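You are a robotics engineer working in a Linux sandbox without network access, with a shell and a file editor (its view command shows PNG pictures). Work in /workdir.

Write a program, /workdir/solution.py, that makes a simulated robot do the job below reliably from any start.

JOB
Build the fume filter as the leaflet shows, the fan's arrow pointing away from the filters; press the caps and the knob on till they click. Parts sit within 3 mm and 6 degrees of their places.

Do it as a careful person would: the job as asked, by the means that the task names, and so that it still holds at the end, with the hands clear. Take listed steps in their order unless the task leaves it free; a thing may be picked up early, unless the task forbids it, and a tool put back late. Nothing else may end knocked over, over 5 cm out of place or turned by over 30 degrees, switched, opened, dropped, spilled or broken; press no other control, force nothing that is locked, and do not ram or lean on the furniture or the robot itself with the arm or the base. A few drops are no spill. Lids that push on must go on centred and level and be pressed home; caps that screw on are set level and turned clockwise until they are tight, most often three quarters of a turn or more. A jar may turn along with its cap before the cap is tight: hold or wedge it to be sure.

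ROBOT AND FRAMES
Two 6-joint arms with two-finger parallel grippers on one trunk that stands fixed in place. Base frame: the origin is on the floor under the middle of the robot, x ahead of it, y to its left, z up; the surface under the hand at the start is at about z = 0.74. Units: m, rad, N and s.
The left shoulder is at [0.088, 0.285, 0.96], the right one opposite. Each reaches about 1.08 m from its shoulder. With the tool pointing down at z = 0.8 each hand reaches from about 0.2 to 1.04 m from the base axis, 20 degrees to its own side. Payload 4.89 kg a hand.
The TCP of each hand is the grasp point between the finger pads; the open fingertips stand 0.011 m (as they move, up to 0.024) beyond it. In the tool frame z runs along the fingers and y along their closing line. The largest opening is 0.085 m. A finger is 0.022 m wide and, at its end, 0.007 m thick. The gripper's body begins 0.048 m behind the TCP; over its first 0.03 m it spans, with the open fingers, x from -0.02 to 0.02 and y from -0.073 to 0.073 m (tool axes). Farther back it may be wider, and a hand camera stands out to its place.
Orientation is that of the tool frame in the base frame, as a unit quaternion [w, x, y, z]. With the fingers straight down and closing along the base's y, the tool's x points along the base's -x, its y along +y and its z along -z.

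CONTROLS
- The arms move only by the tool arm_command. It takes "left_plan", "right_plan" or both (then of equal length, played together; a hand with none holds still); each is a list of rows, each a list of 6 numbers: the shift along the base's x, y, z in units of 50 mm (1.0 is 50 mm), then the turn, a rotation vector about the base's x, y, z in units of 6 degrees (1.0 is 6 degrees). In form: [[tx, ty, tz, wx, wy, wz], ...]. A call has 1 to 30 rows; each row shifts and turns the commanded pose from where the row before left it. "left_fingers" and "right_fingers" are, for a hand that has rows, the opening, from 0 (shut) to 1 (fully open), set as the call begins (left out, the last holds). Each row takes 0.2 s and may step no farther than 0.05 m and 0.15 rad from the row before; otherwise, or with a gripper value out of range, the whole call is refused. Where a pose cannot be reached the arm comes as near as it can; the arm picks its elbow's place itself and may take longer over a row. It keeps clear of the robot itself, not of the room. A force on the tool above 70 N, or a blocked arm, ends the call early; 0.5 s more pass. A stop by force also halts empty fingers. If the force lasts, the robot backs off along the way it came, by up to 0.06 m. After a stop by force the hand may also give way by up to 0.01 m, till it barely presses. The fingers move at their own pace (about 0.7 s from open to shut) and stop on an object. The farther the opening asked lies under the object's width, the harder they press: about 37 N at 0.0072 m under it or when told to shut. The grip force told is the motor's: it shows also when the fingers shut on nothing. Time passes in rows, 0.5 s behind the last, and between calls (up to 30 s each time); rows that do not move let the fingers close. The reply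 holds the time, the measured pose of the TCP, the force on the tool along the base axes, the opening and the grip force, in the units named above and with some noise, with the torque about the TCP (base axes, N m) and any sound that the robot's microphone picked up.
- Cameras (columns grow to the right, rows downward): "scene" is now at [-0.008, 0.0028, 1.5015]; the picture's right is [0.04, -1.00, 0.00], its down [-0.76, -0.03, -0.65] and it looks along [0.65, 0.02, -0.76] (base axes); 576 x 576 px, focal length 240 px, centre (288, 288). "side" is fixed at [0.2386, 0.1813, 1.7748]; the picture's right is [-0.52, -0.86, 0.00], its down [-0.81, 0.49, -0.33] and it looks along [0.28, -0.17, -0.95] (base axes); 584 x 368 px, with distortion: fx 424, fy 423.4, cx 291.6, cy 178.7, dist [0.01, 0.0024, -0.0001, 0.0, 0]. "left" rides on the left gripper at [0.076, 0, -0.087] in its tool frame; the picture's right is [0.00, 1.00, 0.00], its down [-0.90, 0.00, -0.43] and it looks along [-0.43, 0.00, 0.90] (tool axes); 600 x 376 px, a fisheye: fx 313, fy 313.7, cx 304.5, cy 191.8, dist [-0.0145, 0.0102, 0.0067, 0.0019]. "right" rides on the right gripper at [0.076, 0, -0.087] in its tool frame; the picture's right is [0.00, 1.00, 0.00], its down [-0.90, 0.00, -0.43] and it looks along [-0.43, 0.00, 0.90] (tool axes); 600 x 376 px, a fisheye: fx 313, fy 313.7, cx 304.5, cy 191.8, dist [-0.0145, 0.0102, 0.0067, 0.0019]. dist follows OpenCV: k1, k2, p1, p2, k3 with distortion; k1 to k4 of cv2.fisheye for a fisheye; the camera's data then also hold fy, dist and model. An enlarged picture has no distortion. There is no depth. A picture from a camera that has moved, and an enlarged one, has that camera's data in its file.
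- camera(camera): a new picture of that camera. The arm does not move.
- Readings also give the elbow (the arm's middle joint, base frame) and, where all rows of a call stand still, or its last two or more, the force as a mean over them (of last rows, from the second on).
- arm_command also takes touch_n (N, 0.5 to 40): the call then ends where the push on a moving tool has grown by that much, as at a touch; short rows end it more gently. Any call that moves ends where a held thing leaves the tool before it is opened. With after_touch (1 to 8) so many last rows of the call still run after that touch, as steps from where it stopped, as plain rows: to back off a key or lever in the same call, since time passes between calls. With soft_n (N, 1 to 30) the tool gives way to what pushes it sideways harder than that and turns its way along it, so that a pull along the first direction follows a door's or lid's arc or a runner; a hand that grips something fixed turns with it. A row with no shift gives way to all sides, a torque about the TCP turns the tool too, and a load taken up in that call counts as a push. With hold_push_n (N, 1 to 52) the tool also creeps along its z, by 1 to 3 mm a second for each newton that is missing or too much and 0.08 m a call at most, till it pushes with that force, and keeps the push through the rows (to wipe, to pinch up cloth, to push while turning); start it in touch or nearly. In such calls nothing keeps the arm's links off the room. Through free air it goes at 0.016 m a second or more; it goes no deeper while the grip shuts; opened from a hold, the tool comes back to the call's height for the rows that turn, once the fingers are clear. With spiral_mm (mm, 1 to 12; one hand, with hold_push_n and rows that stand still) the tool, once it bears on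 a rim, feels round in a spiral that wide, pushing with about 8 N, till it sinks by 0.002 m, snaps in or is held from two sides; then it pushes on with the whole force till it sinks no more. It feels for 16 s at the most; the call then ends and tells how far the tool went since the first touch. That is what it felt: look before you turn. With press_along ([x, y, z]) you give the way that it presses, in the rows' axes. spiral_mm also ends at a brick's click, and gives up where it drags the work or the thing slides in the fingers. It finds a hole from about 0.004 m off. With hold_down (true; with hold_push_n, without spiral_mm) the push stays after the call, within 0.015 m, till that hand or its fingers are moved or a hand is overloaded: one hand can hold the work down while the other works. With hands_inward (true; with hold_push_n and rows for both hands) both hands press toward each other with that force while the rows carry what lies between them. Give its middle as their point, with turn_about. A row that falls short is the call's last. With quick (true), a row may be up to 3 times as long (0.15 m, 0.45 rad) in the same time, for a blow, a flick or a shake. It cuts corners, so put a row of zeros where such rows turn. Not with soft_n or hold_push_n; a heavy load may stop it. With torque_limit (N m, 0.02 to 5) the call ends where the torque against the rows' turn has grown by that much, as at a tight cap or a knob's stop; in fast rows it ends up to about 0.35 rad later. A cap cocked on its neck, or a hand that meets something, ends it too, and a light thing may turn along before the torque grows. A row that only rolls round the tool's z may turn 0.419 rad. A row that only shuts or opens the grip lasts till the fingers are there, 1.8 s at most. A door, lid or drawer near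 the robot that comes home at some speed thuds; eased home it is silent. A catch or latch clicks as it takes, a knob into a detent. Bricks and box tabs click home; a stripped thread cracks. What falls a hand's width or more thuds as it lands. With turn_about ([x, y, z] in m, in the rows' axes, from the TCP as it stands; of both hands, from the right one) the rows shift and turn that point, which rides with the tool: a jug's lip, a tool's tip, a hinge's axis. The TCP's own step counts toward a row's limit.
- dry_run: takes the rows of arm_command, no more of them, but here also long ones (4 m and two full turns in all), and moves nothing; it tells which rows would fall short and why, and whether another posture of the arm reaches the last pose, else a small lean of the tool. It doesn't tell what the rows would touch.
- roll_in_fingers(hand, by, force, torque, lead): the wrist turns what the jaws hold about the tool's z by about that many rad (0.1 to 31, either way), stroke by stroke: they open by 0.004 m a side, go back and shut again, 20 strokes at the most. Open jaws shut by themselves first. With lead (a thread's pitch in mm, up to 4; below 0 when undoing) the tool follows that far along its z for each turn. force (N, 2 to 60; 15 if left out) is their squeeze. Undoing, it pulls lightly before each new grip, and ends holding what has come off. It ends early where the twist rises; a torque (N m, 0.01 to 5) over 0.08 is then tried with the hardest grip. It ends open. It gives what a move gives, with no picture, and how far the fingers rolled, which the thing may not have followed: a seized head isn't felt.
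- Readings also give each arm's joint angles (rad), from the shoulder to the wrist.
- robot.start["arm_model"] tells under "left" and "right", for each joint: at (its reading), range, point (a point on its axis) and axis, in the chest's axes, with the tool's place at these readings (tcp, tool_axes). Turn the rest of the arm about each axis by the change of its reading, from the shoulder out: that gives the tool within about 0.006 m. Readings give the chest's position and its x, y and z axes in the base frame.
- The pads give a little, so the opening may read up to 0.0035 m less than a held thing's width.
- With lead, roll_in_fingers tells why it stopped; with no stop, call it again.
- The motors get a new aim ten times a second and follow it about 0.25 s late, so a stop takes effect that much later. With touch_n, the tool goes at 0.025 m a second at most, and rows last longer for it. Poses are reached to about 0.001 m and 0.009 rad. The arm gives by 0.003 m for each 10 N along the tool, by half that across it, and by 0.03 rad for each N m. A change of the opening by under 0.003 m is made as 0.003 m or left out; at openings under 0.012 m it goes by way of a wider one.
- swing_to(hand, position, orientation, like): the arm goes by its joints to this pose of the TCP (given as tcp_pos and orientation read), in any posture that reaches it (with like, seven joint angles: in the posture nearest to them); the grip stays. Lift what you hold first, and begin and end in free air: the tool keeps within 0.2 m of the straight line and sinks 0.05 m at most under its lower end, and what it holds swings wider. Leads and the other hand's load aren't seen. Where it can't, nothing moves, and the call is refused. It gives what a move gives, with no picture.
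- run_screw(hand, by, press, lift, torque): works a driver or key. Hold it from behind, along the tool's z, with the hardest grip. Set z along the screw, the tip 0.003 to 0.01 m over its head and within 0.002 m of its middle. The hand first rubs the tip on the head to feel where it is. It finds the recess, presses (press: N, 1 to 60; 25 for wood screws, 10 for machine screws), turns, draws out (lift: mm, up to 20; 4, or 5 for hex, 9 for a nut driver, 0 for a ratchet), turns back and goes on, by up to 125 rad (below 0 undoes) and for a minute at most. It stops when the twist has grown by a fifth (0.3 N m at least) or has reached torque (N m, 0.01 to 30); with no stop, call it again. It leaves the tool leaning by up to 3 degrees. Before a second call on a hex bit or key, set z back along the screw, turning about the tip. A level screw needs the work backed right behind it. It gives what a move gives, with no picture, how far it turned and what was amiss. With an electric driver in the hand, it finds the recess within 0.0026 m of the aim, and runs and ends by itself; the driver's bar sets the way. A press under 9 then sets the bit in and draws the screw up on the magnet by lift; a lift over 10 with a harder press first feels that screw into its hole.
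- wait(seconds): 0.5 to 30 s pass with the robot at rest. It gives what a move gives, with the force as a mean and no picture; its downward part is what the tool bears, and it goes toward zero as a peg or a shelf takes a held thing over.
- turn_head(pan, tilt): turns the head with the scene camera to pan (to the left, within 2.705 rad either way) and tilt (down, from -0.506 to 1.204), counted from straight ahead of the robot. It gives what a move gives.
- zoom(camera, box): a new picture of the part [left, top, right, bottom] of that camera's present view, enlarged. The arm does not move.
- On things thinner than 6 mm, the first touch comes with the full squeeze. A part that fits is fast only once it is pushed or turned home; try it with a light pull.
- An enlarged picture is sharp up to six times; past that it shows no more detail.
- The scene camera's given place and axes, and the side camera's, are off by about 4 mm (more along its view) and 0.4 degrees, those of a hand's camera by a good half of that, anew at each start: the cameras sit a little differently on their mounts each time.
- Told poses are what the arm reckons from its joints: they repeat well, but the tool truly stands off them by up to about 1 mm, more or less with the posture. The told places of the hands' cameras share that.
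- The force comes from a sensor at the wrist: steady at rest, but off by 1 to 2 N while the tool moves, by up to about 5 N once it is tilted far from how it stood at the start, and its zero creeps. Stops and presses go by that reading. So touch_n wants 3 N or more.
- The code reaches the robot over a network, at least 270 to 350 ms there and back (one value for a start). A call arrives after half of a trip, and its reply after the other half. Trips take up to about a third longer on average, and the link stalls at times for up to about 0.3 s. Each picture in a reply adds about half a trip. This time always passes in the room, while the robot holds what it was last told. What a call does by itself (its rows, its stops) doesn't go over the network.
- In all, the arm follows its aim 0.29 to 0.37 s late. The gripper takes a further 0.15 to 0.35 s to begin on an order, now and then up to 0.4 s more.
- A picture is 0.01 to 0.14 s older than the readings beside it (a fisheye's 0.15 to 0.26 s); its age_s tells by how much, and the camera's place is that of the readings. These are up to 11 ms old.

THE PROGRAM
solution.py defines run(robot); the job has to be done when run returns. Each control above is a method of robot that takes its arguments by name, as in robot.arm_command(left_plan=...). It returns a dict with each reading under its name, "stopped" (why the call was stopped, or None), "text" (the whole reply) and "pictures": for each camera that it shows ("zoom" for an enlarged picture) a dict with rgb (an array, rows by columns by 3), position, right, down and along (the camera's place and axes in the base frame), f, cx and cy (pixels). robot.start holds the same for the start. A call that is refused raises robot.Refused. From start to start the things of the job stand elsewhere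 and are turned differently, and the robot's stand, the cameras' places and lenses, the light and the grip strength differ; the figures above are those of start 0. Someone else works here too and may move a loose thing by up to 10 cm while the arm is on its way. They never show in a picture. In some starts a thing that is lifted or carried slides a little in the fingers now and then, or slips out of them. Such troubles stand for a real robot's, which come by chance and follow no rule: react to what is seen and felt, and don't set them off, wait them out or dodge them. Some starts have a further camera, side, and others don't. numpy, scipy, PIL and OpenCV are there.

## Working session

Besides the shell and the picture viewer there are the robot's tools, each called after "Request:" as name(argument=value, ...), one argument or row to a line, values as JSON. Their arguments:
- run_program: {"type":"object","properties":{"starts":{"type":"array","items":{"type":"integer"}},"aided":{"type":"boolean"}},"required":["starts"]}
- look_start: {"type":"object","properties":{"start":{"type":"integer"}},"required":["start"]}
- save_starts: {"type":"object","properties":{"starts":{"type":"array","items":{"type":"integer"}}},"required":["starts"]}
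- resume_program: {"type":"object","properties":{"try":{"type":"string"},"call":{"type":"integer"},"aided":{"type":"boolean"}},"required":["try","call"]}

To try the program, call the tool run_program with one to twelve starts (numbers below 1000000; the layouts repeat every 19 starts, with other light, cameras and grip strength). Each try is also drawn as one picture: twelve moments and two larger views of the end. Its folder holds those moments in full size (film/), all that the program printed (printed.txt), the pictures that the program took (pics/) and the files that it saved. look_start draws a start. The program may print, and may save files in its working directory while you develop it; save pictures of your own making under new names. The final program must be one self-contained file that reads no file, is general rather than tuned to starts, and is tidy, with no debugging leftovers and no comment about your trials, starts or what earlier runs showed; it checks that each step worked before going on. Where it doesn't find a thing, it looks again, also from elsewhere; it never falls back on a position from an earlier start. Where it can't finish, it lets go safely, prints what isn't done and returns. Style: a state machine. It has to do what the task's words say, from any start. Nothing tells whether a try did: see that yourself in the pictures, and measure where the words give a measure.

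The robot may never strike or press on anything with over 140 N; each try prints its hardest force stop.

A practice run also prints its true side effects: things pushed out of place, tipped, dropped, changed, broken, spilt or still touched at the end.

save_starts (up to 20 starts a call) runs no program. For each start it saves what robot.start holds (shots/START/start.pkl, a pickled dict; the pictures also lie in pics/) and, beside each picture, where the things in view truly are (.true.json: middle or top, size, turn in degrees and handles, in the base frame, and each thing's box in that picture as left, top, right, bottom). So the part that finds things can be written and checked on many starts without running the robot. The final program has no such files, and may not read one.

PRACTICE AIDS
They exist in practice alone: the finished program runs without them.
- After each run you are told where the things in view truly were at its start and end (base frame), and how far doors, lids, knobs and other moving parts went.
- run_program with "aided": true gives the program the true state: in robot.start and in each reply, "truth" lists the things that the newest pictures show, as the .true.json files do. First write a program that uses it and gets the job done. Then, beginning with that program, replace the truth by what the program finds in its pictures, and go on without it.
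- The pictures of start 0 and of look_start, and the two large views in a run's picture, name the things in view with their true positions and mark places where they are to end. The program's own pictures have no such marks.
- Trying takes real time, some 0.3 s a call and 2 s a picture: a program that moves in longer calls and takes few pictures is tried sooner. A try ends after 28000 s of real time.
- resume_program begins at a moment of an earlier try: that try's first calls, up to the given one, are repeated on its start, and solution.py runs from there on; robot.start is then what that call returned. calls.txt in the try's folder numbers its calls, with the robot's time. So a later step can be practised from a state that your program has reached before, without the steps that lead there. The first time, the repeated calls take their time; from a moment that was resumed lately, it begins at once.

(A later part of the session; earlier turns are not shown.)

```bash
cd /workdir; d=$(ls -d runs/*|tail -1); head -32 $d/printed.txt
```

```text
rows x20 0.15 [ 2.1 -0.1  0.   0.   0.   0. ]
 back [-3.1  0.2  0.   0.   0.   0. ]
rows x20 0.24 [ 4.1 -0.1 -0.1  0.   0.   0. ]
 back [-4.8 -0.1  0.6  0.   0.   0. ]
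rows x20 0.13 [2.1 0.1 0.1 0.  0.  0. ]
 back [-2.7  0.1 -0.3  0.   0.   0. ]
rows x20 1.15 [22.6  0.4  0.1  0.   0.   0. ]
 back [-23.5   0.    0.    0.   -2.    0. ]
rows x20 1.27 [26.1  0.3  0.   0.   2.   0. ]
 back [-25.6  -0.3  -0.1   0.   -2.    0. ]
z4
   [-0.2 -0.   0.   0.   0.  -1. ]
   [-0.3  0.1  0.1  0.   0.  -2. ]
   [ 0.6 -0.6  0.2  0.   0.  -3. ]
   [ 0.4 -0.5  0.3  0.   0.  -4. ]
   [ 0.3 -0.4  0.3  0.   0.  -5. ]
   [ 0.2 -0.3  0.3  0.  -2.   2. ]
   [ 0.1 -0.2  0.3  0.  -2.   1. ]
   [-0.  -0.2  0.2  0.  -2.  -0. ]
   [-0.1 -0.1  0.   0.  -2.  -1. ]
   [-0.2  0.  -0.1  0.  -2.  -2. ]
z4yaw40
   [ 0.7 -0.   0.   0.   2.   1. ]
   [0.6 0.1 0.  0.  2.  2. ]
   [0.3 0.2 0.2 0.  2.  5. ]
   [-0.   0.2  0.1  0.   2.   6. ]
   [-0.2  0.3  0.1  0.   2.   3. ]
   [ 0.9 -0.7 -0.1  0.   2.  -0. ]
   [ 0.8 -0.6 -0.3  0.   2.   5. ]
   [ 0.6 -0.6 -0.2  0.   2.   6. ]
   [ 0.3 -0.6 -0.3  0.   2.   5. ]
   [ 0.2 -0.5 -0.4  0.   2.  -0. ]
```

```bash
cd /workdir
mkdir -p dev/src; cat > dev/src/00_geometry.py <<'EOF'
"""Builds the fume filter: finds each part with the cameras, carries it to the base and checks that it sits."""
import itertools
from dataclasses import dataclass, field

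import cv2
import numpy as np
from scipy.ndimage import gaussian_filter1d
from scipy.spatial.transform import Rotation

MM = 0.001
TABLE_Z = 0.74
TRAY = 9 * MM
X, Y, Z = np.eye(3)
DOWN = np.diag([-1.0, 1.0, -1.0])


# ---------------------------------------------------------------- geometry

def turn(vector):
    return Rotation.from_rotvec(vector).as_matrix()


def turn_of(R):
    return Rotation.from_matrix(R).as_rotvec()


def pose(p=(0, 0, 0), R=np.eye(3)):
    T = np.eye(4)
    T[:3, :3], T[:3, 3] = R, p
    return T


def inverse(T):
    return pose(-T[:3, :3].T @ T[:3, 3], T[:3, :3].T)


def apply(T, points):
    return np.asarray(points) @ T[:3, :3].T + T[:3, 3]


def shifted(T, d):
    return pose(T[:3, 3] + d, T[:3, :3])


def unit(v):
    return v / np.maximum(np.linalg.norm(v, axis=-1, keepdims=True), 1e-12)


def wrap(angle):
    return (angle + np.pi) % (2 * np.pi) - np.pi


def heading(v):
    return np.arctan2(v[1], v[0])


def swing(a, b):
    """The shortest turn that takes direction a to direction b, as a rotation vector."""
    axis = np.cross(a, b)
    return unit(axis) * np.arctan2(np.linalg.norm(axis), a @ b)


def box(x0, x1, y0, y1, z0, z1):
    """A box from its limits in mm, as (pose, half sizes)."""
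    low, high = np.array([x0, y0, z0]) * MM, np.array([x1, y1, z1]) * MM
    return pose((low + high) / 2), np.abs(high - low) / 2


def placed(T, boxes):
    return [(T @ B, half) for B, half in boxes]


def corners(boxes):
    signs = np.array(list(itertools.product((-1, 1), repeat=3)))
    return np.vstack([apply(B, signs * half) for B, half in boxes])


def skin(boxes, step):
    """Points spread over the surfaces of the boxes."""
    points = []
    for B, half in boxes:
        grid = np.stack(np.meshgrid(*[np.linspace(-h, h, int(2 * h / step) + 2) for h in half]), -1).reshape(-1, 3)
        points.append(apply(B, grid[(np.abs(grid) > half - 1e-6).any(1)]))
    return np.vstack(points)


def distance(points, boxes, far=0.03):
    """The least distance from the points to the boxes (below 0 inside), up to far."""
    low, high = points.min(0), points.max(0)
    for B, half in boxes:
        extent = np.abs(B[:3, :3]) @ half + far
        if (B[:3, 3] + extent > low).all() and (B[:3, 3] - extent < high).all():
            q = np.abs((points - B[:3, 3]) @ B[:3, :3]) - half
            far = min(far, (np.linalg.norm(np.maximum(q, 0), axis=1) + np.minimum(q.max(1), 0)).min())
    return far


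def hidden(points, eye, boxes, grow):
    """Which points lie behind one of the boxes (made larger by grow) as seen from the eye."""
    covered = np.zeros(len(points), bool)
    for B, half in boxes:
        origin = (eye - B[:3, 3]) @ B[:3, :3]
        if (np.abs(origin) < half + grow).all():
            continue
        ray = (points - eye) @ B[:3, :3] + 1e-12
        a, b = (-half - grow - origin) / ray, (half + grow - origin) / ray
        enter, leave = np.minimum(a, b).max(1), np.maximum(a, b).min(1)
        covered |= (enter < leave) & (leave > 0) & (enter < 1)
    return covered


EOF
cat > dev/src/30_arm.py <<'EOF'
# ---------------------------------------------------------------- arms

FULL_OPENING = 0.0853
WRIST_TO_TCP, WRIST_LINK, WRIST_OFFSET, UPPER_ARM, FOREARM = 0.242, 0.1, 0.134, 0.425, 0.392
STILL = [0.0] * 6


def fingertip(opening):
    """How far the fingertips stand beyond the TCP."""
    return 0.0244 - 0.057 + np.sqrt(0.057 ** 2 - (opening / 2 - 0.0053) ** 2)


def gripper_boxes(opening):
    """The gripper, its camera and the wrist in the tool frame."""
    y, tip = opening / 2 / MM, fingertip(opening) / MM
    boxes = [box(-20, 20, -73, 73, -90, -50), box(-36, 36, -36, 36, -290, -76),
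             box(30, 100, -15, 15, -120, -76), box(-59, -30, -18, 18, -120, -74)]
    for s in (-1, 1):
        boxes += [box(-11, 11, s * y, s * (y + 7), tip - 38, tip),
                  box(-9, 9, s * (y + 7), s * (y + 13.5), tip - 40, tip - 6),
                  box(-19, 19, s * min(y, max(y - 14, 10)), s * (y + 32), -52, tip - 39)]
    return boxes


class Slipped(Exception):
    """The held part has left the fingers."""


class Arm:
    def __init__(self, robot, name):
        self.robot, self.name = robot, name
        self.side = 1 if name == "left" else -1
        self.shoulder = np.array(robot.start["chest position"]) + robot.start["arm_model"][name]["point"][0]
        self.holding = False
        self.read(robot.start)
        self.lens = robot.start["pictures"][name]
        self.mount = inverse(self.pose) @ camera_pose(self.lens)
        self.correction = np.eye(4)
        self.calibrated = False

    def read(self, reply):
        w, x, y, z = reply[self.name + "_orientation"]
        self.pose = pose(reply[self.name + "_tcp_pos"], Rotation.from_quat([x, y, z, w]).as_matrix())
        self.opening = reply[self.name + "_opening"]
        self.force = np.array(reply[self.name + "_ft_force"])
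        self.reply = reply
        if self.holding and self.opening < 0.002:
            self.holding = False
            raise Slipped
        return reply

    def posture(self, T):
        """For a tool pose: the reach that is left, the arm's heading and the angle of its last joint."""
        wrist = T[:3, 3] - WRIST_TO_TCP * T[:3, 2] - self.shoulder
        radius = max(np.hypot(wrist[0], wrist[1]), 2 * WRIST_OFFSET)
        pan = heading(wrist) + self.side * np.arcsin(WRIST_OFFSET / radius)
        across = np.array([-np.sin(pan), np.cos(pan), 0])
        link = unit(np.cross(T[:3, 2], across))
        span = np.linalg.norm(wrist - WRIST_LINK * link + self.side * WRIST_OFFSET * across)
        roll = np.arctan2(np.cross(-link, T[:3, 0]) @ -T[:3, 2], -link @ T[:3, 0])
        return min(UPPER_ARM + FOREARM - span, span - 0.25), pan, roll

    def reaches(self, T, spare=0.006):
        left, _, roll = self.posture(T)
        return left > spare and abs(roll) < 2.9

    def way(self, start, goal):
        """Poses from start to goal, a row apart, turning the way round that the last joint allows."""
        tilts = [swing(-Z, T[:3, 2]) for T in (start, goal)]
        yaws = [heading(-turn(-t) @ T[:3, 0]) for t, T in zip(tilts, (start, goal))]
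        allowed = sum(self.posture(goal)[1:]) - sum(self.posture(start)[1:])
        spin = allowed + wrap(yaws[1] - yaws[0] - allowed)
        angle = np.hypot(spin, np.linalg.norm(tilts[1] - tilts[0])) * 1.1
        count = int(max(np.linalg.norm(goal[:3, 3] - start[:3, 3]) / 0.045, angle / 0.14)) + 1
        return [pose(start[:3, 3] + s * (goal[:3, 3] - start[:3, 3]),
                     turn(tilts[0] + s * (tilts[1] - tilts[0])) @ turn((yaws[0] + s * spin) * Z) @ DOWN)
                for s in np.arange(1, count + 1) / count]

    def play(self, steps, opening=None, **options):
        """Runs rows given as shift (m) and turn (rad); tells whether a stop ended them."""
        steps = np.array(steps, float)
        shifts = np.diff(np.round(np.cumsum(steps[:, :3], 0), 4), axis=0, prepend=0)
        rows = np.c_[shifts / 0.05, np.degrees(steps[:, 3:]) / 6].tolist()
        if opening is not None:
            options[self.name + "_fingers"] = float(np.clip(opening / FULL_OPENING, 0, 1))
        for first in range(0, len(rows), 30):
            if self.read(self.robot.arm_command(**{self.name + "_plan": rows[first:first + 30]}, **options))["stopped"]:
                return True
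        return False

    def move(self, *goals, opening=None, **options):
        path = [self.pose]
        for goal in goals:
            path += self.way(path[-1], goal)
        steps = [np.r_[b[:3, 3] - a[:3, 3], turn_of(b[:3, :3] @ a[:3, :3].T)] for a, b in zip(path, path[1:])]
        return self.play(steps + [STILL] * 2, opening, **options)

    def shift(self, d, step=0.04, **options):
        count = int(np.linalg.norm(d) / step) + 1
        return self.play([np.r_[np.asarray(d) / count, 0, 0, 0]] * count + [STILL], **options)

    def fingers(self, opening):
        self.play([STILL] * 3, opening)

    def settle(self, goal, point, within=0.2 * MM, angle=0.003, hop=8 * MM):
        """Brings a point of the tool frame exactly over its place at the goal pose.

        The arm leaves out very small steps, so each correction is made as the end of a larger one.
        """
        for attempt in range(10):
            spin = turn_of(goal[:3, :3] @ self.pose[:3, :3].T)
            turning = np.abs(spin) > np.array([2 * angle, 2 * angle, angle]) * (1 + attempt / 8)
            spin = spin * turning
            miss = apply(goal, point) - self.pose[:3, 3] - turn(spin) @ self.pose[:3, :3] @ point
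            moving = np.abs(miss) > np.array([within, within, 0.8 * MM]) * (1 + attempt / 8)
            if not (moving.any() or turning.any()):
                return
            gain = 1.0 if attempt == 0 else 0.7
            away = np.r_[moving * hop * np.array([-1, self.side, 1]), turning * np.array([0.04, 0.04, 0.07])]
            back = np.r_[gain * miss * moving - away[:3], turn_of(turn(gain * spin) @ turn(-away[3:]))]
            self.play([np.r_[0, 0, hop, 0, 0, 0], away, STILL, back, STILL, np.r_[0, 0, -hop, 0, 0, 0], STILL])

    def eye(self, T=None):
        return (self.pose if T is None else T) @ self.mount @ self.correction

    def pixels(self, points, T=None):
        """Where points lie in the hand camera's whole (fisheye) picture."""
        local = apply(inverse(self.eye(T)), points)
        radius = np.maximum(np.hypot(local[:, 0], local[:, 1]), 1e-9)
        theta = np.arctan2(radius, local[:, 2])
        return local[:, :2] * (self.lens["f"] * theta / radius)[:, None] + [self.lens["cx"], self.lens["cy"]]

    def look(self, points):
        """An enlarged picture of the part of the view that holds these points."""
        height, width = self.lens["rgb"].shape[:2]
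        frame = square_around(self.pixels(points), width, height)
        reply = self.robot.zoom(camera=self.name, box=frame)
        return Picture(reply["pictures"]["zoom"], self, placed(self.pose, gripper_boxes(self.opening)))


EOF
cat > dev/src/20_vision.py <<'EOF'
# ---------------------------------------------------------------- pictures

def camera_pose(data):
    u, _, v = np.linalg.svd(np.array([data["right"], data["down"], data["along"]]).T)
    return pose(data["position"], u @ v)


def square_around(pixels, width, height):
    """A square zoom box around the pixels, inside the picture."""
    pixels = np.clip(pixels, 0, [width, height])
    low, high = pixels.min(0), pixels.max(0)
    side = int(np.clip((high - low).max() + 10, 60, height))
    left, top = np.clip((low + high - side) / 2, 0, [width - side, height - side]).astype(int).tolist()
    return [left, top, left + side, top + side]


class Picture:
    """An enlarged (pinhole) picture, its camera, and the boxes of the gripper that stands in it."""

    def __init__(self, data, camera, blockers):
        self.rgb = data["rgb"].astype(np.float32)
        self.told, self.camera, self.blockers = camera_pose(data), camera, blockers
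        self.f, self.centre = data["f"], np.array([data["cx"], data["cy"]]) - 0.5

    @property
    def pose(self):
        return self.told @ self.camera.correction

    def project(self, points):
        local = apply(inverse(self.pose), points)
        return self.f * local[..., :2] / np.maximum(local[..., 2:], 1e-3) + self.centre

    def holds(self, pixels, border=3):
        return ((pixels > border) & (pixels < np.array(self.rgb.shape[1::-1]) - 1 - border)).all(-1)

    def sample(self, pixels):
        return cv2.remap(self.rgb, pixels.astype(np.float32), None, cv2.INTER_LINEAR, borderMode=cv2.BORDER_REPLICATE)


EOF
cat > dev/collect.py <<'EOF'
import pickle
def aim(arm,target,eye,yaw):
    """tool pose with the camera at eye, looking at target"""
    R=turn(yaw*Z)@DOWN
    al=R@arm.mount[:3,2]; want=unit(np.array(target)-eye)
    # look a little above the optical axis, clear of the fingers
    al=unit(al+0.18*(R@-arm.mount[:3,1]))
    R=turn(swing(al,want))@R
    return pose(eye-R@arm.mount[:3,3],R)
def run(robot):
    A={n:Arm(robot,n) for n in('left','right')}
    tr=robot.start['truth']; b=[t for t in tr if t['name']=='filter base'][0]
    a=np.radians(b['yaw']); B=pose([*b['centre'][:2],0.74],turn(a*Z))@pose([0,0.022,0]); c=B[:3,3]
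    out=[]
    def keep(tag,arm,pts):
        h,w=arm.lens['rgb'].shape[:2]
        r=robot.zoom(camera=arm.name,box=square_around(arm.pixels(pts),w,h))
        out.append(dict(tag=tag,hand=arm.name,data=r['pictures']['zoom'],tool=arm.pose,opening=arm.opening,q=arm.reply[arm.name+'_joint angles']))
        print(tag,arm.name,arm.pose[:3,3],np.round(arm.posture(arm.pose),3),arm.reply[arm.name+'_joint angles'],arm.reply['stopped'])
    park={n:pose([0.42,0.55*x.side,1.15],DOWN) for n,x in A.items()}
    for n,x in A.items(): x.move(park[n])
    robot.turn_head(pan=0,tilt=0.8)
    for bx in ([160,160,416,416],[170,210,310,350],[266,210,406,350]):
        out.append(dict(tag='scene',hand=None,data=robot.zoom(camera='scene',box=bx)['pictures']['zoom']))
    bp=apply(B,corners([box(-120,120,-114,70,0,30)]))
    for n,x in A.items():
        mid=c+[0,0.32*x.side,0.04]
        ring=mid+np.array([[0.24,0,0],[-0.24,0,0],[0,0.24,0],[0,-0.24,0]])
        for d in ([-0.2,0.1,0.4],[-0.2,-0.1,0.4],[-0.04,0,0.4]):
            T=aim(x,mid,mid+d,0)
            while not x.reaches(T): T=shifted(T,[-0.01,0,0])
            x.move(T); keep('survey',x,ring)
        p=np.array([c[0],c[1],0.98]); back=unit((x.shoulder-p)*[1,1,0])
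        while not x.reaches(pose(p,DOWN),0.03): p=p+0.01*back
        h0=heading(-back)
        for yaw in (-1.7,-0.85,0,0.85,1.7):
            x.move(pose(p,turn((h0+yaw)*Z)@DOWN)); keep('roll',x,bp)
        side=np.cross(Z,back)
        for d in (0.1*side+0.04*back,-0.1*side+0.04*back,0.14*back,0.05*back-0.07*Z):
            x.move(pose(p+d,turn(h0*Z)@DOWN)); keep('shift',x,bp)
        x.move(shifted(x.pose,0.08*Z),park[n])
    pickle.dump(dict(start={k:v for k,v in robot.start.items()},pics=out,B=B),open('data.pkl','wb'))
EOF
cat dev/src/00* dev/src/20* dev/src/30* dev/collect.py > solution.py
```

```text
(no output)
```

Request:
run_program(
  starts=[0,1,6],
  aided=true,
)

```text
start 0: the program ran to its end; ended at 91 s after 56 calls; force stops 0; side effects: none; picture: runs/008_start0/film.png
truly, at the start (base frame, m): filter base middle [0.601, 0.023, 0.794], turned -87.0 degrees; slotted post middle [0.577, -0.182, 0.79], turned -98.0 degrees; slotted post middle [0.577, -0.242, 0.79], turned -91.0 degrees; slotted post middle [0.578, -0.302, 0.79], turned -84.0 degrees; slotted post middle [0.579, -0.362, 0.79], turned -77.0 degrees; side window middle [0.636, -0.271, 0.789], turned 1.0 degrees; end grille middle [0.51, 0.232, 0.789], turned -91.0 degrees; side window middle [0.686, -0.271, 0.789], turned 1.0 degrees; end grille middle [0.646, 0.425, 0.789], turned -91.0 degrees; dust screen middle [0.51, 0.292, 0.789], turned -91.0 degrees; pleated filter middle [0.765, 0.355, 0.751], turned 23.0 degrees; carbon cassette middle [0.512, 0.431, 0.789], turned -91.0 degrees; carbon cassette middle [0.645, 0.26, 0.789], turned -91.0 degrees; filter fan middle [0.511, 0.361, 0.789], turned 89.0 degrees; filter lid middle [0.468, -0.273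, 0.763], turned -89.0 degrees; rod cap middle [0.58, 0.328, 0.756], turned 14.0 degrees
truly, at the end (base frame, m): filter base middle [0.601, 0.023, 0.794], turned -87.0 degrees; slotted post middle [0.577, -0.182, 0.79], turned -98.0 degrees; slotted post middle [0.577, -0.242, 0.79], turned -91.0 degrees; slotted post middle [0.578, -0.302, 0.79], turned -84.0 degrees; slotted post middle [0.579, -0.362, 0.79], turned -77.0 degrees; side window middle [0.636, -0.271, 0.789], turned 1.0 degrees; end grille middle [0.51, 0.232, 0.789], turned -91.0 degrees; side window middle [0.686, -0.271, 0.789], turned 1.0 degrees; end grille middle [0.646, 0.425, 0.789], turned -91.0 degrees; dust screen middle [0.51, 0.292, 0.789], turned -91.0 degrees; pleated filter middle [0.765, 0.355, 0.751], turned 23.0 degrees; carbon cassette middle [0.512, 0.431, 0.789], turned -91.0 degrees; carbon cassette middle [0.645, 0.26, 0.789], turned -91.0 degrees; filter fan middle [0.511, 0.361, 0.789], turned 89.0 degrees; filter lid middle [0.468, -0.273, 0.763], turned -89.0 degrees; rod cap middle [0.58, 0.328, 0.756], turned 14.0 degrees
169  0.207] [0.169, -0.115, 0.0, 1.82, 1.855, 1.819, 0.208] None
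survey left [0.6447 0.3456 1.0818] [ 0.178  0.094 -0.092] [-0.094, 0.297, 0.0, 1.349, 1.485, 1.592, -0.094] None
roll left [0.6229 0.0234 0.9798] [ 0.184 -0.419 -1.896] [0.419, 0.492, 0.0, 1.37, 1.861, 1.574, -1.895] None
roll left [0.6232 0.0241 0.9808] [ 0.184 -0.417 -1.052] [0.417, 0.49, 0.0, 1.37, 1.859, 1.571, -1.051] None
roll left [0.6229 0.0243 0.9796] [ 0.186 -0.419 -0.184] [0.419, 0.489, 0.0, 1.375, 1.866, 1.576, -0.187] None
roll left [0.6228 0.024  0.9796] [ 0.186 -0.418  0.648] [0.417, 0.489, 0.0, 1.377, 1.868, 1.573, 0.648] None
roll left [0.6231 0.0245 0.98  ] [ 0.186 -0.416  1.51 ] [0.415, 0.487, 0.0, 1.379, 1.869, 1.571, 1.508] None
shift left [ 0.5328 -0.0344  0.9804] [ 0.215 -0.561 -0.053] [0.56, 0.414, 0.0, 1.485, 1.901, 1.574, -0.052] None
shift left [0.6479 0.1292 0.9803] [ 0.215 -0.253 -0.361] [0.253, 0.414, 0.0, 1.487, 1.901, 1.569, -0.361] None
shift left [0.5082 0.1046 0.9799] [ 0.254 -0.365 -0.248] [0.365, 0.171, 0.0, 1.813, 1.984, 1.569, -0.248] None
shift left [0.5824 0.0528 0.9097] [ 0.257 -0.401 -0.213] [0.401, 0.445, 0.0, 1.634, 2.075, 1.571, -0.213] None
survey right [ 0.5127 -0.217   1.1116] [ 0.269  0.279 -0.321] [0.278, -0.059, 0.0, 1.766, 1.831, 1.836, 0.319] None
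survey right [ 0.5127 -0.3749  1.1123] [ 0.221 -0.354  0.401] [-0.354, -0.246, 0.0, 1.913, 1.766, 1.299, -0.401] None
survey right [ 0.6429 -0.2957  1.0816] [ 0.173 -0.016  0.015] [-0.016, 0.314, 0.0, 1.325, 1.471, 1.573, -0.016] None
roll right [0.622  0.0242 0.9803] [ 0.158  0.481 -1.512] [0.48, 0.557, 0.0, 1.265, 1.822, 1.571, 1.513] None
roll right [0.6238 0.0241 0.9804] [ 0.157  0.48  -0.664] [0.48, 0.56, 0.0, 1.264, 1.822, 1.571, 0.665] None
roll right [0.6227 0.024  0.9792] [0.159 0.48  0.186] [0.48, 0.559, 0.0, 1.269, 1.827, 1.571, -0.187] None
roll right [0.6226 0.0242 0.9805] [0.158 0.48  1.04 ] [0.48, 0.557, 0.0, 1.267, 1.824, 1.571, -1.04] None
roll right [0.6236 0.024  0.98  ] [0.157 0.48  1.885] [0.48, 0.56, 0.0, 1.264, 1.822, 1.571, -1.885] None
shift right [ 0.6534 -0.0794  0.9801] [0.189 0.323 0.351] [0.323, 0.478, 0.0, 1.391, 1.871, 1.567, -0.353] None
shift right [0.5295 0.0783 0.9803] [0.187 0.619 0.047] [0.62, 0.482, 0.0, 1.384, 1.862, 1.574, -0.047] None
shift right [ 0.5128 -0.0625  0.9795] [0.28  0.435 0.231] [0.435, 0.236, 0.0, 1.731, 1.967, 1.573, -0.232] None
shift right [ 0.5841 -0.0065  0.9098] [0.231 0.464 0.203] [0.464, 0.504, 0.0, 1.545, 2.049, 1.566, -0.204] None

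start 1: the program ran to its end; ended at 96 s after 56 calls; force stops 0; side effects: none; picture: runs/008_start1/film.png
truly, at the start (base frame, m): filter base middle [0.736, 0.079, 0.794], turned -4.0 degrees; slotted post middle [0.729, -0.124, 0.79], turned -99.0 degrees; slotted post middle [0.729, -0.184, 0.79], turned -92.0 degrees; slotted post middle [0.729, -0.244, 0.79], turned -85.0 degrees; slotted post middle [0.729, -0.304, 0.79], turned -78.0 degrees; side window middle [0.787, -0.214, 0.789], turned 0.0 degrees; end grille middle [0.657, 0.29, 0.789], turned -91.0 degrees; side window middle [0.837, -0.214, 0.789], turned 0.0 degrees; end grille middle [0.794, 0.484, 0.789], turned -91.0 degrees; dust screen middle [0.657, 0.35, 0.789], turned -91.0 degrees; pleated filter middle [0.831, 0.437, 0.789], turned -91.0 degrees; carbon cassette middle [0.659, 0.49, 0.789], turned -91.0 degrees; carbon cassette middle [0.792, 0.319, 0.789], turned -91.0 degrees; filter fan middle [0.658, 0.42, 0.789], turned 89.0 degrees; filter lid middle [0.602, -0.324, 0.763], turned 98.0 degrees; rod cap middle [0.728, 0.458, 0.756], turned 33.0 degrees
truly, at the end (base frame, m): filter base middle [0.736, 0.079, 0.794], turned -4.0 degrees; slotted post middle [0.729, -0.124, 0.79], turned -99.0 degrees; slotted post middle [0.729, -0.184, 0.79], turned -92.0 degrees; slotted post middle [0.729, -0.244, 0.79], turned -85.0 degrees; slotted post middle [0.729, -0.304, 0.79], turned -78.0 degrees; side window middle [0.787, -0.214, 0.789], turned 0.0 degrees; end grille middle [0.657, 0.29, 0.789], turned -91.0 degrees; side window middle [0.837, -0.214, 0.789], turned 0.0 degrees; end grille middle [0.794, 0.484, 0.789], turned -91.0 degrees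; dust screen middle [0.657, 0.35, 0.789], turned -91.0 degrees; pleated filter middle [0.831, 0.437, 0.789], turned -91.0 degrees; carbon cassette middle [0.659, 0.49, 0.789], turned -91.0 degrees; carbon cassette middle [0.792, 0.319, 0.789], turned -91.0 degrees; filter fan middle [0.658, 0.42, 0.789], turned 89.0 degrees; filter lid middle [0.602, -0.324, 0.763], turned 98.0 degrees; rod cap middle [0.728, 0.458, 0.756], turned 33.0 degrees
1117] [0.261 0.006 0.029] [-0.005, 0.079, 0.0, 1.648, 1.927, 1.791, 0.03] None
survey left [0.7557 0.4214 1.0822] [ 0.087  0.185 -0.183] [-0.185, 0.581, 0.0, 0.932, 1.349, 1.6, -0.183] None
roll left [0.7371 0.1005 0.9806] [ 0.128 -0.262 -1.876] [0.262, 0.637, 0.0, 1.138, 1.777, 1.574, -1.876] None
roll left [0.7379 0.1009 0.9801] [ 0.129 -0.261 -1.032] [0.26, 0.637, 0.0, 1.138, 1.777, 1.573, -1.033] None
roll left [0.7377 0.1008 0.9793] [ 0.129 -0.261 -0.178] [0.26, 0.639, 0.0, 1.14, 1.778, 1.573, -0.178] None
roll left [0.7379 0.1012 0.9802] [ 0.129 -0.26   0.669] [0.26, 0.635, 0.0, 1.141, 1.78, 1.571, 0.668] None
roll left [0.7373 0.1008 0.9806] [ 0.129 -0.26   1.517] [0.26, 0.635, 0.0, 1.141, 1.778, 1.567, 1.518] None
shift left [0.6584 0.0275 0.9798] [ 0.159 -0.394 -0.044] [0.393, 0.555, 0.0, 1.274, 1.829, 1.574, -0.044] None
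shift left [0.7441 0.2088 0.9796] [ 0.16  -0.111 -0.324] [0.11, 0.555, 0.0, 1.272, 1.827, 1.569, -0.326] None
shift left [0.6108 0.1604 0.9802] [ 0.257 -0.218 -0.228] [0.216, 0.309, 0.0, 1.632, 1.937, 1.569, -0.229] None
shift left [0.6923 0.1225 0.9095] [ 0.201 -0.247 -0.191] [0.246, 0.572, 0.0, 1.433, 2.005, 1.571, -0.19] None
survey right [ 0.6286 -0.1406  1.1117] [ 0.188  0.345 -0.392] [0.346, 0.276, 0.0, 1.386, 1.765, 1.836, 0.393] None
survey right [ 0.6284 -0.2978  1.1124] [ 0.265 -0.123  0.162] [-0.122, 0.056, 0.0, 1.658, 1.881, 1.333, -0.162] None
survey right [ 0.759  -0.2188  1.0809] [ 0.06   0.09  -0.089] [0.089, 0.679, 0.0, 0.775, 1.283, 1.557, 0.089] None
roll right [0.729  0.0948 0.9803] [ 0.039  0.497 -1.544] [0.497, 0.929, 0.0, 0.623, 1.557, 1.573, 1.545] None
roll right [0.7299 0.0944 0.9794] [ 0.038  0.496 -0.688] [0.496, 0.935, 0.0, 0.609, 1.545, 1.573, 0.689] None
roll right [0.7298 0.0955 0.9802] [0.037 0.497 0.158] [0.497, 0.937, 0.0, 0.606, 1.545, 1.573, -0.159] None
roll right [0.7296 0.0947 0.9804] [0.038 0.496 1.013] [0.496, 0.934, 0.0, 0.613, 1.546, 1.571, -1.011] None
roll right [0.7296 0.0946 0.9801] [0.038 0.496 1.857] [0.496, 0.935, 0.0, 0.611, 1.545, 1.571, -1.857] None
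shift right [ 0.7582 -0.0089  0.9801] [0.072 0.365 0.293] [0.365, 0.808, 0.0, 0.843, 1.656, 1.567, -0.291] None
shift right [0.6374 0.1498 0.9792] [0.068 0.613 0.04 ] [0.614, 0.82, 0.0, 0.82, 1.634, 1.573, -0.042] None
shift right [0.6185 0.0097 0.9806] [0.171 0.464 0.192] [0.464, 0.527, 0.0, 1.316, 1.847, 1.571, -0.19] None
shift right [0.6901 0.0645 0.9093] [0.107 0.487 0.169] [0.487, 0.803, 0.0, 1.037, 1.84, 1.573, -0.169] None

start 6: the program ran to its end; ended at 99 s after 56 calls; force stops 0; side effects: none; picture: runs/008_start6/film.png
truly, at the start (base frame, m): filter base middle [0.824, -0.132, 0.794], turned -94.0 degrees; slotted post middle [0.784, -0.339, 0.79], turned -96.0 degrees; slotted post middle [0.787, -0.399, 0.79], turned -89.0 degrees; slotted post middle [0.79, -0.459, 0.79], turned -82.0 degrees; slotted post middle [0.793, -0.519, 0.79], turned -75.0 degrees; side window middle [0.846, -0.426, 0.789], turned 3.0 degrees; end grille middle [0.724, 0.081, 0.789], turned -89.0 degrees; side window middle [0.896, -0.424, 0.789], turned 3.0 degrees; end grille middle [0.855, 0.278, 0.789], turned -89.0 degrees; dust screen middle [0.723, 0.141, 0.789], turned -89.0 degrees; pleated filter middle [0.857, 0.198, 0.789], turned -89.0 degrees; carbon cassette middle [0.72, 0.281, 0.789], turned -89.0 degrees; carbon cassette middle [0.858, 0.113, 0.789], turned -89.0 degrees; filter fan middle [0.722, 0.211, 0.789], turned 91.0 degrees; filter lid middle [0.678, -0.435, 0.763], turned -87.0 degrees; rod cap middle [0.89, 0.308, 0.756], turned -158.0 degrees
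truly, at the end (base frame, m): filter base middle [0.824, -0.132, 0.794], turned -94.0 degrees; slotted post middle [0.784, -0.339, 0.79], turned -96.0 degrees; slotted post middle [0.787, -0.399, 0.79], turned -89.0 degrees; slotted post middle [0.79, -0.459, 0.79], turned -82.0 degrees; slotted post middle [0.793, -0.519, 0.79], turned -75.0 degrees; side window middle [0.846, -0.426, 0.789], turned 3.0 degrees; end grille middle [0.724, 0.081, 0.789], turned -89.0 degrees; side window middle [0.896, -0.424, 0.789], turned 3.0 degrees; end grille middle [0.855, 0.278, 0.789], turned -89.0 degrees; dust screen middle [0.723, 0.141, 0.789], turned -89.0 degrees; pleated filter middle [0.857, 0.198, 0.789], turned -89.0 degrees; carbon cassette middle [0.72, 0.281, 0.789], turned -89.0 degrees; carbon cassette middle [0.858, 0.113, 0.789], turned -89.0 degrees; filter fan middle [0.722, 0.211, 0.789], turned 91.0 degrees; filter lid middle [0.678, -0.435, 0.763], turned -87.0 degrees; rod cap middle [0.89, 0.308, 0.756], turned -158.0 degrees
72, 1.639, 1.84, 0.384] None
survey left [0.8077 0.1862 1.0823] [ 0.011 -0.123  0.121] [0.124, 0.93, 0.0, 0.319, 1.082, 1.545, 0.122] None
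roll left [ 0.7557 -0.0701  0.9804] [ 0.031 -0.456 -1.856] [0.456, 0.965, 0.0, 0.552, 1.515, 1.573, -1.857] None
roll left [ 0.7558 -0.0703  0.9802] [ 0.032 -0.456 -1.009] [0.456, 0.96, 0.0, 0.565, 1.529, 1.569, -1.011] None
roll left [ 0.7559 -0.0702  0.9799] [ 0.031 -0.458 -0.158] [0.457, 0.967, 0.0, 0.553, 1.518, 1.576, -0.159] None
roll left [ 0.7558 -0.0703  0.9801] [ 0.032 -0.456  0.693] [0.456, 0.962, 0.0, 0.56, 1.524, 1.571, 0.693] None
roll left [ 0.7561 -0.0702  0.9799] [ 0.032 -0.456  1.541] [0.456, 0.96, 0.0, 0.565, 1.531, 1.571, 1.541] None
shift left [ 0.6662 -0.1291  0.9797] [ 0.063 -0.571 -0.041] [0.571, 0.836, 0.0, 0.792, 1.628, 1.569, -0.042] None
shift left [0.7806 0.0351 0.98  ] [ 0.063 -0.327 -0.287] [0.328, 0.838, 0.0, 0.789, 1.623, 1.576, -0.286] None
shift left [0.6414 0.0105 0.9801] [ 0.165 -0.424 -0.187] [0.424, 0.543, 0.0, 1.293, 1.838, 1.571, -0.188] None
shift left [ 0.7159 -0.0417  0.9097] [ 0.099 -0.446 -0.168] [0.447, 0.822, 0.0, 0.998, 1.819, 1.573, -0.168] None
survey right [ 0.7365 -0.3743  1.1119] [ 0.177 -0.058  0.017] [-0.058, 0.328, 0.0, 1.342, 1.871, 1.775, -0.017] None
survey right [ 0.7354 -0.532   1.1119] [ 0.159 -0.461  0.51 ] [-0.461, 0.354, 0.0, 1.271, 1.695, 1.295, -0.511] None
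survey right [ 0.8457 -0.4525  1.0814] [ 0.007 -0.202  0.199] [-0.202, 0.958, 0.0, 0.271, 1.065, 1.606, -0.199] None
roll right [ 0.8458 -0.1337  0.9797] [ 0.046  0.19  -1.543] [0.19, 0.901, 0.0, 0.675, 1.578, 1.576, 1.543] None
roll right [ 0.8461 -0.1338  0.98  ] [ 0.045  0.189 -0.684] [0.19, 0.904, 0.0, 0.667, 1.571, 1.574, 0.686] None
roll right [ 0.8462 -0.1336  0.9801] [0.044 0.188 0.158] [0.188, 0.906, 0.0, 0.663, 1.566, 1.569, -0.157] None
roll right [ 0.8462 -0.1335  0.9802] [0.044 0.188 1.013] [0.188, 0.908, 0.0, 0.661, 1.566, 1.571, -1.012] None
roll right [ 0.8458 -0.1335  0.9797] [0.046 0.188 1.858] [0.188, 0.901, 0.0, 0.677, 1.58, 1.571, -1.855] None
shift right [ 0.8424 -0.2413  0.9802] [0.079 0.056 0.3  ] [0.056, 0.785, 0.0, 0.885, 1.672, 1.569, -0.3] None
shift right [ 0.7738 -0.0527  0.9803] [0.076 0.308 0.04 ] [0.307, 0.792, 0.0, 0.871, 1.658, 1.571, -0.038] None
shift right [ 0.7142 -0.182   0.9796] [0.178 0.156 0.19 ] [0.157, 0.508, 0.0, 1.347, 1.859, 1.574, -0.19] None
shift right [ 0.7987 -0.1496  0.91  ] [0.116 0.18  0.168] [0.18, 0.778, 0.0, 1.079, 1.859, 1.574, -0.166] None
```

```bash
cd /workdir; ls runs; cat runs/*start6/printed.txt; df -h /workdir | tail -1
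```

```text
002_start0
003_start0
004_start0
005_start0
006_start0
007_start0
008_start0
008_start1
008_start6
survey left [0.7369 0.2645 1.113 ] [ 0.174  0.048 -0.088] [-0.049, 0.33, 0.0, 1.33, 1.84, 1.346, -0.089] None
survey left [0.7369 0.1075 1.1113] [ 0.094 -0.339  0.384] [0.339, 0.564, 0.0, 0.972, 1.639, 1.84, 0.384] None
survey left [0.8077 0.1862 1.0823] [ 0.011 -0.123  0.121] [0.124, 0.93, 0.0, 0.319, 1.082, 1.545, 0.122] None
roll left [ 0.7557 -0.0701  0.9804] [ 0.031 -0.456 -1.856] [0.456, 0.965, 0.0, 0.552, 1.515, 1.573, -1.857] None
roll left [ 0.7558 -0.0703  0.9802] [ 0.032 -0.456 -1.009] [0.456, 0.96, 0.0, 0.565, 1.529, 1.569, -1.011] None
roll left [ 0.7559 -0.0702  0.9799] [ 0.031 -0.458 -0.158] [0.457, 0.967, 0.0, 0.553, 1.518, 1.576, -0.159] None
roll left [ 0.7558 -0.0703  0.9801] [ 0.032 -0.456  0.693] [0.456, 0.962, 0.0, 0.56, 1.524, 1.571, 0.693] None
roll left [ 0.7561 -0.0702  0.9799] [ 0.032 -0.456  1.541] [0.456, 0.96, 0.0, 0.565, 1.531, 1.571, 1.541] None
shift left [ 0.6662 -0.1291  0.9797] [ 0.063 -0.571 -0.041] [0.571, 0.836, 0.0, 0.792, 1.628, 1.569, -0.042] None
shift left [0.7806 0.0351 0.98  ] [ 0.063 -0.327 -0.287] [0.328, 0.838, 0.0, 0.789, 1.623, 1.576, -0.286] None
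shift left [0.6414 0.0105 0.9801] [ 0.165 -0.424 -0.187] [0.424, 0.543, 0.0, 1.293, 1.838, 1.571, -0.188] None
shift left [ 0.7159 -0.0417  0.9097] [ 0.099 -0.446 -0.168] [0.447, 0.822, 0.0, 0.998, 1.819, 1.573, -0.168] None
survey right [ 0.7365 -0.3743  1.1119] [ 0.177 -0.058  0.017] [-0.058, 0.328, 0.0, 1.342, 1.871, 1.775, -0.017] None
survey right [ 0.7354 -0.532   1.1119] [ 0.159 -0.461  0.51 ] [-0.461, 0.354, 0.0, 1.271, 1.695, 1.295, -0.511] None
survey right [ 0.8457 -0.4525  1.0814] [ 0.007 -0.202  0.199] [-0.202, 0.958, 0.0, 0.271, 1.065, 1.606, -0.199] None
roll right [ 0.8458 -0.1337  0.9797] [ 0.046  0.19  -1.543] [0.19, 0.901, 0.0, 0.675, 1.578, 1.576, 1.543] None
roll right [ 0.8461 -0.1338  0.98  ] [ 0.045  0.189 -0.684] [0.19, 0.904, 0.0, 0.667, 1.571, 1.574, 0.686] None
roll right [ 0.8462 -0.1336  0.9801] [0.044 0.188 0.158] [0.188, 0.906, 0.0, 0.663, 1.566, 1.569, -0.157] None
roll right [ 0.8462 -0.1335  0.9802] [0.044 0.188 1.013] [0.188, 0.908, 0.0, 0.661, 1.566, 1.571, -1.012] None
roll right [ 0.8458 -0.1335  0.9797] [0.046 0.188 1.858] [0.188, 0.901, 0.0, 0.677, 1.58, 1.571, -1.855] None
shift right [ 0.8424 -0.2413  0.9802] [0.079 0.056 0.3  ] [0.056, 0.785, 0.0, 0.885, 1.672, 1.569, -0.3] None
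shift right [ 0.7738 -0.0527  0.9803] [0.076 0.308 0.04 ] [0.307, 0.792, 0.0, 0.871, 1.658, 1.571, -0.038] None
shift right [ 0.7142 -0.182   0.9796] [0.178 0.156 0.19 ] [0.157, 0.508, 0.0, 1.347, 1.859, 1.574, -0.19] None
shift right [ 0.7987 -0.1496  0.91  ] [0.116 0.18  0.168] [0.18, 0.778, 0.0, 1.079, 1.859, 1.574, -0.166] None
/dev/vda        252G  1.7G   80G   2% /
```

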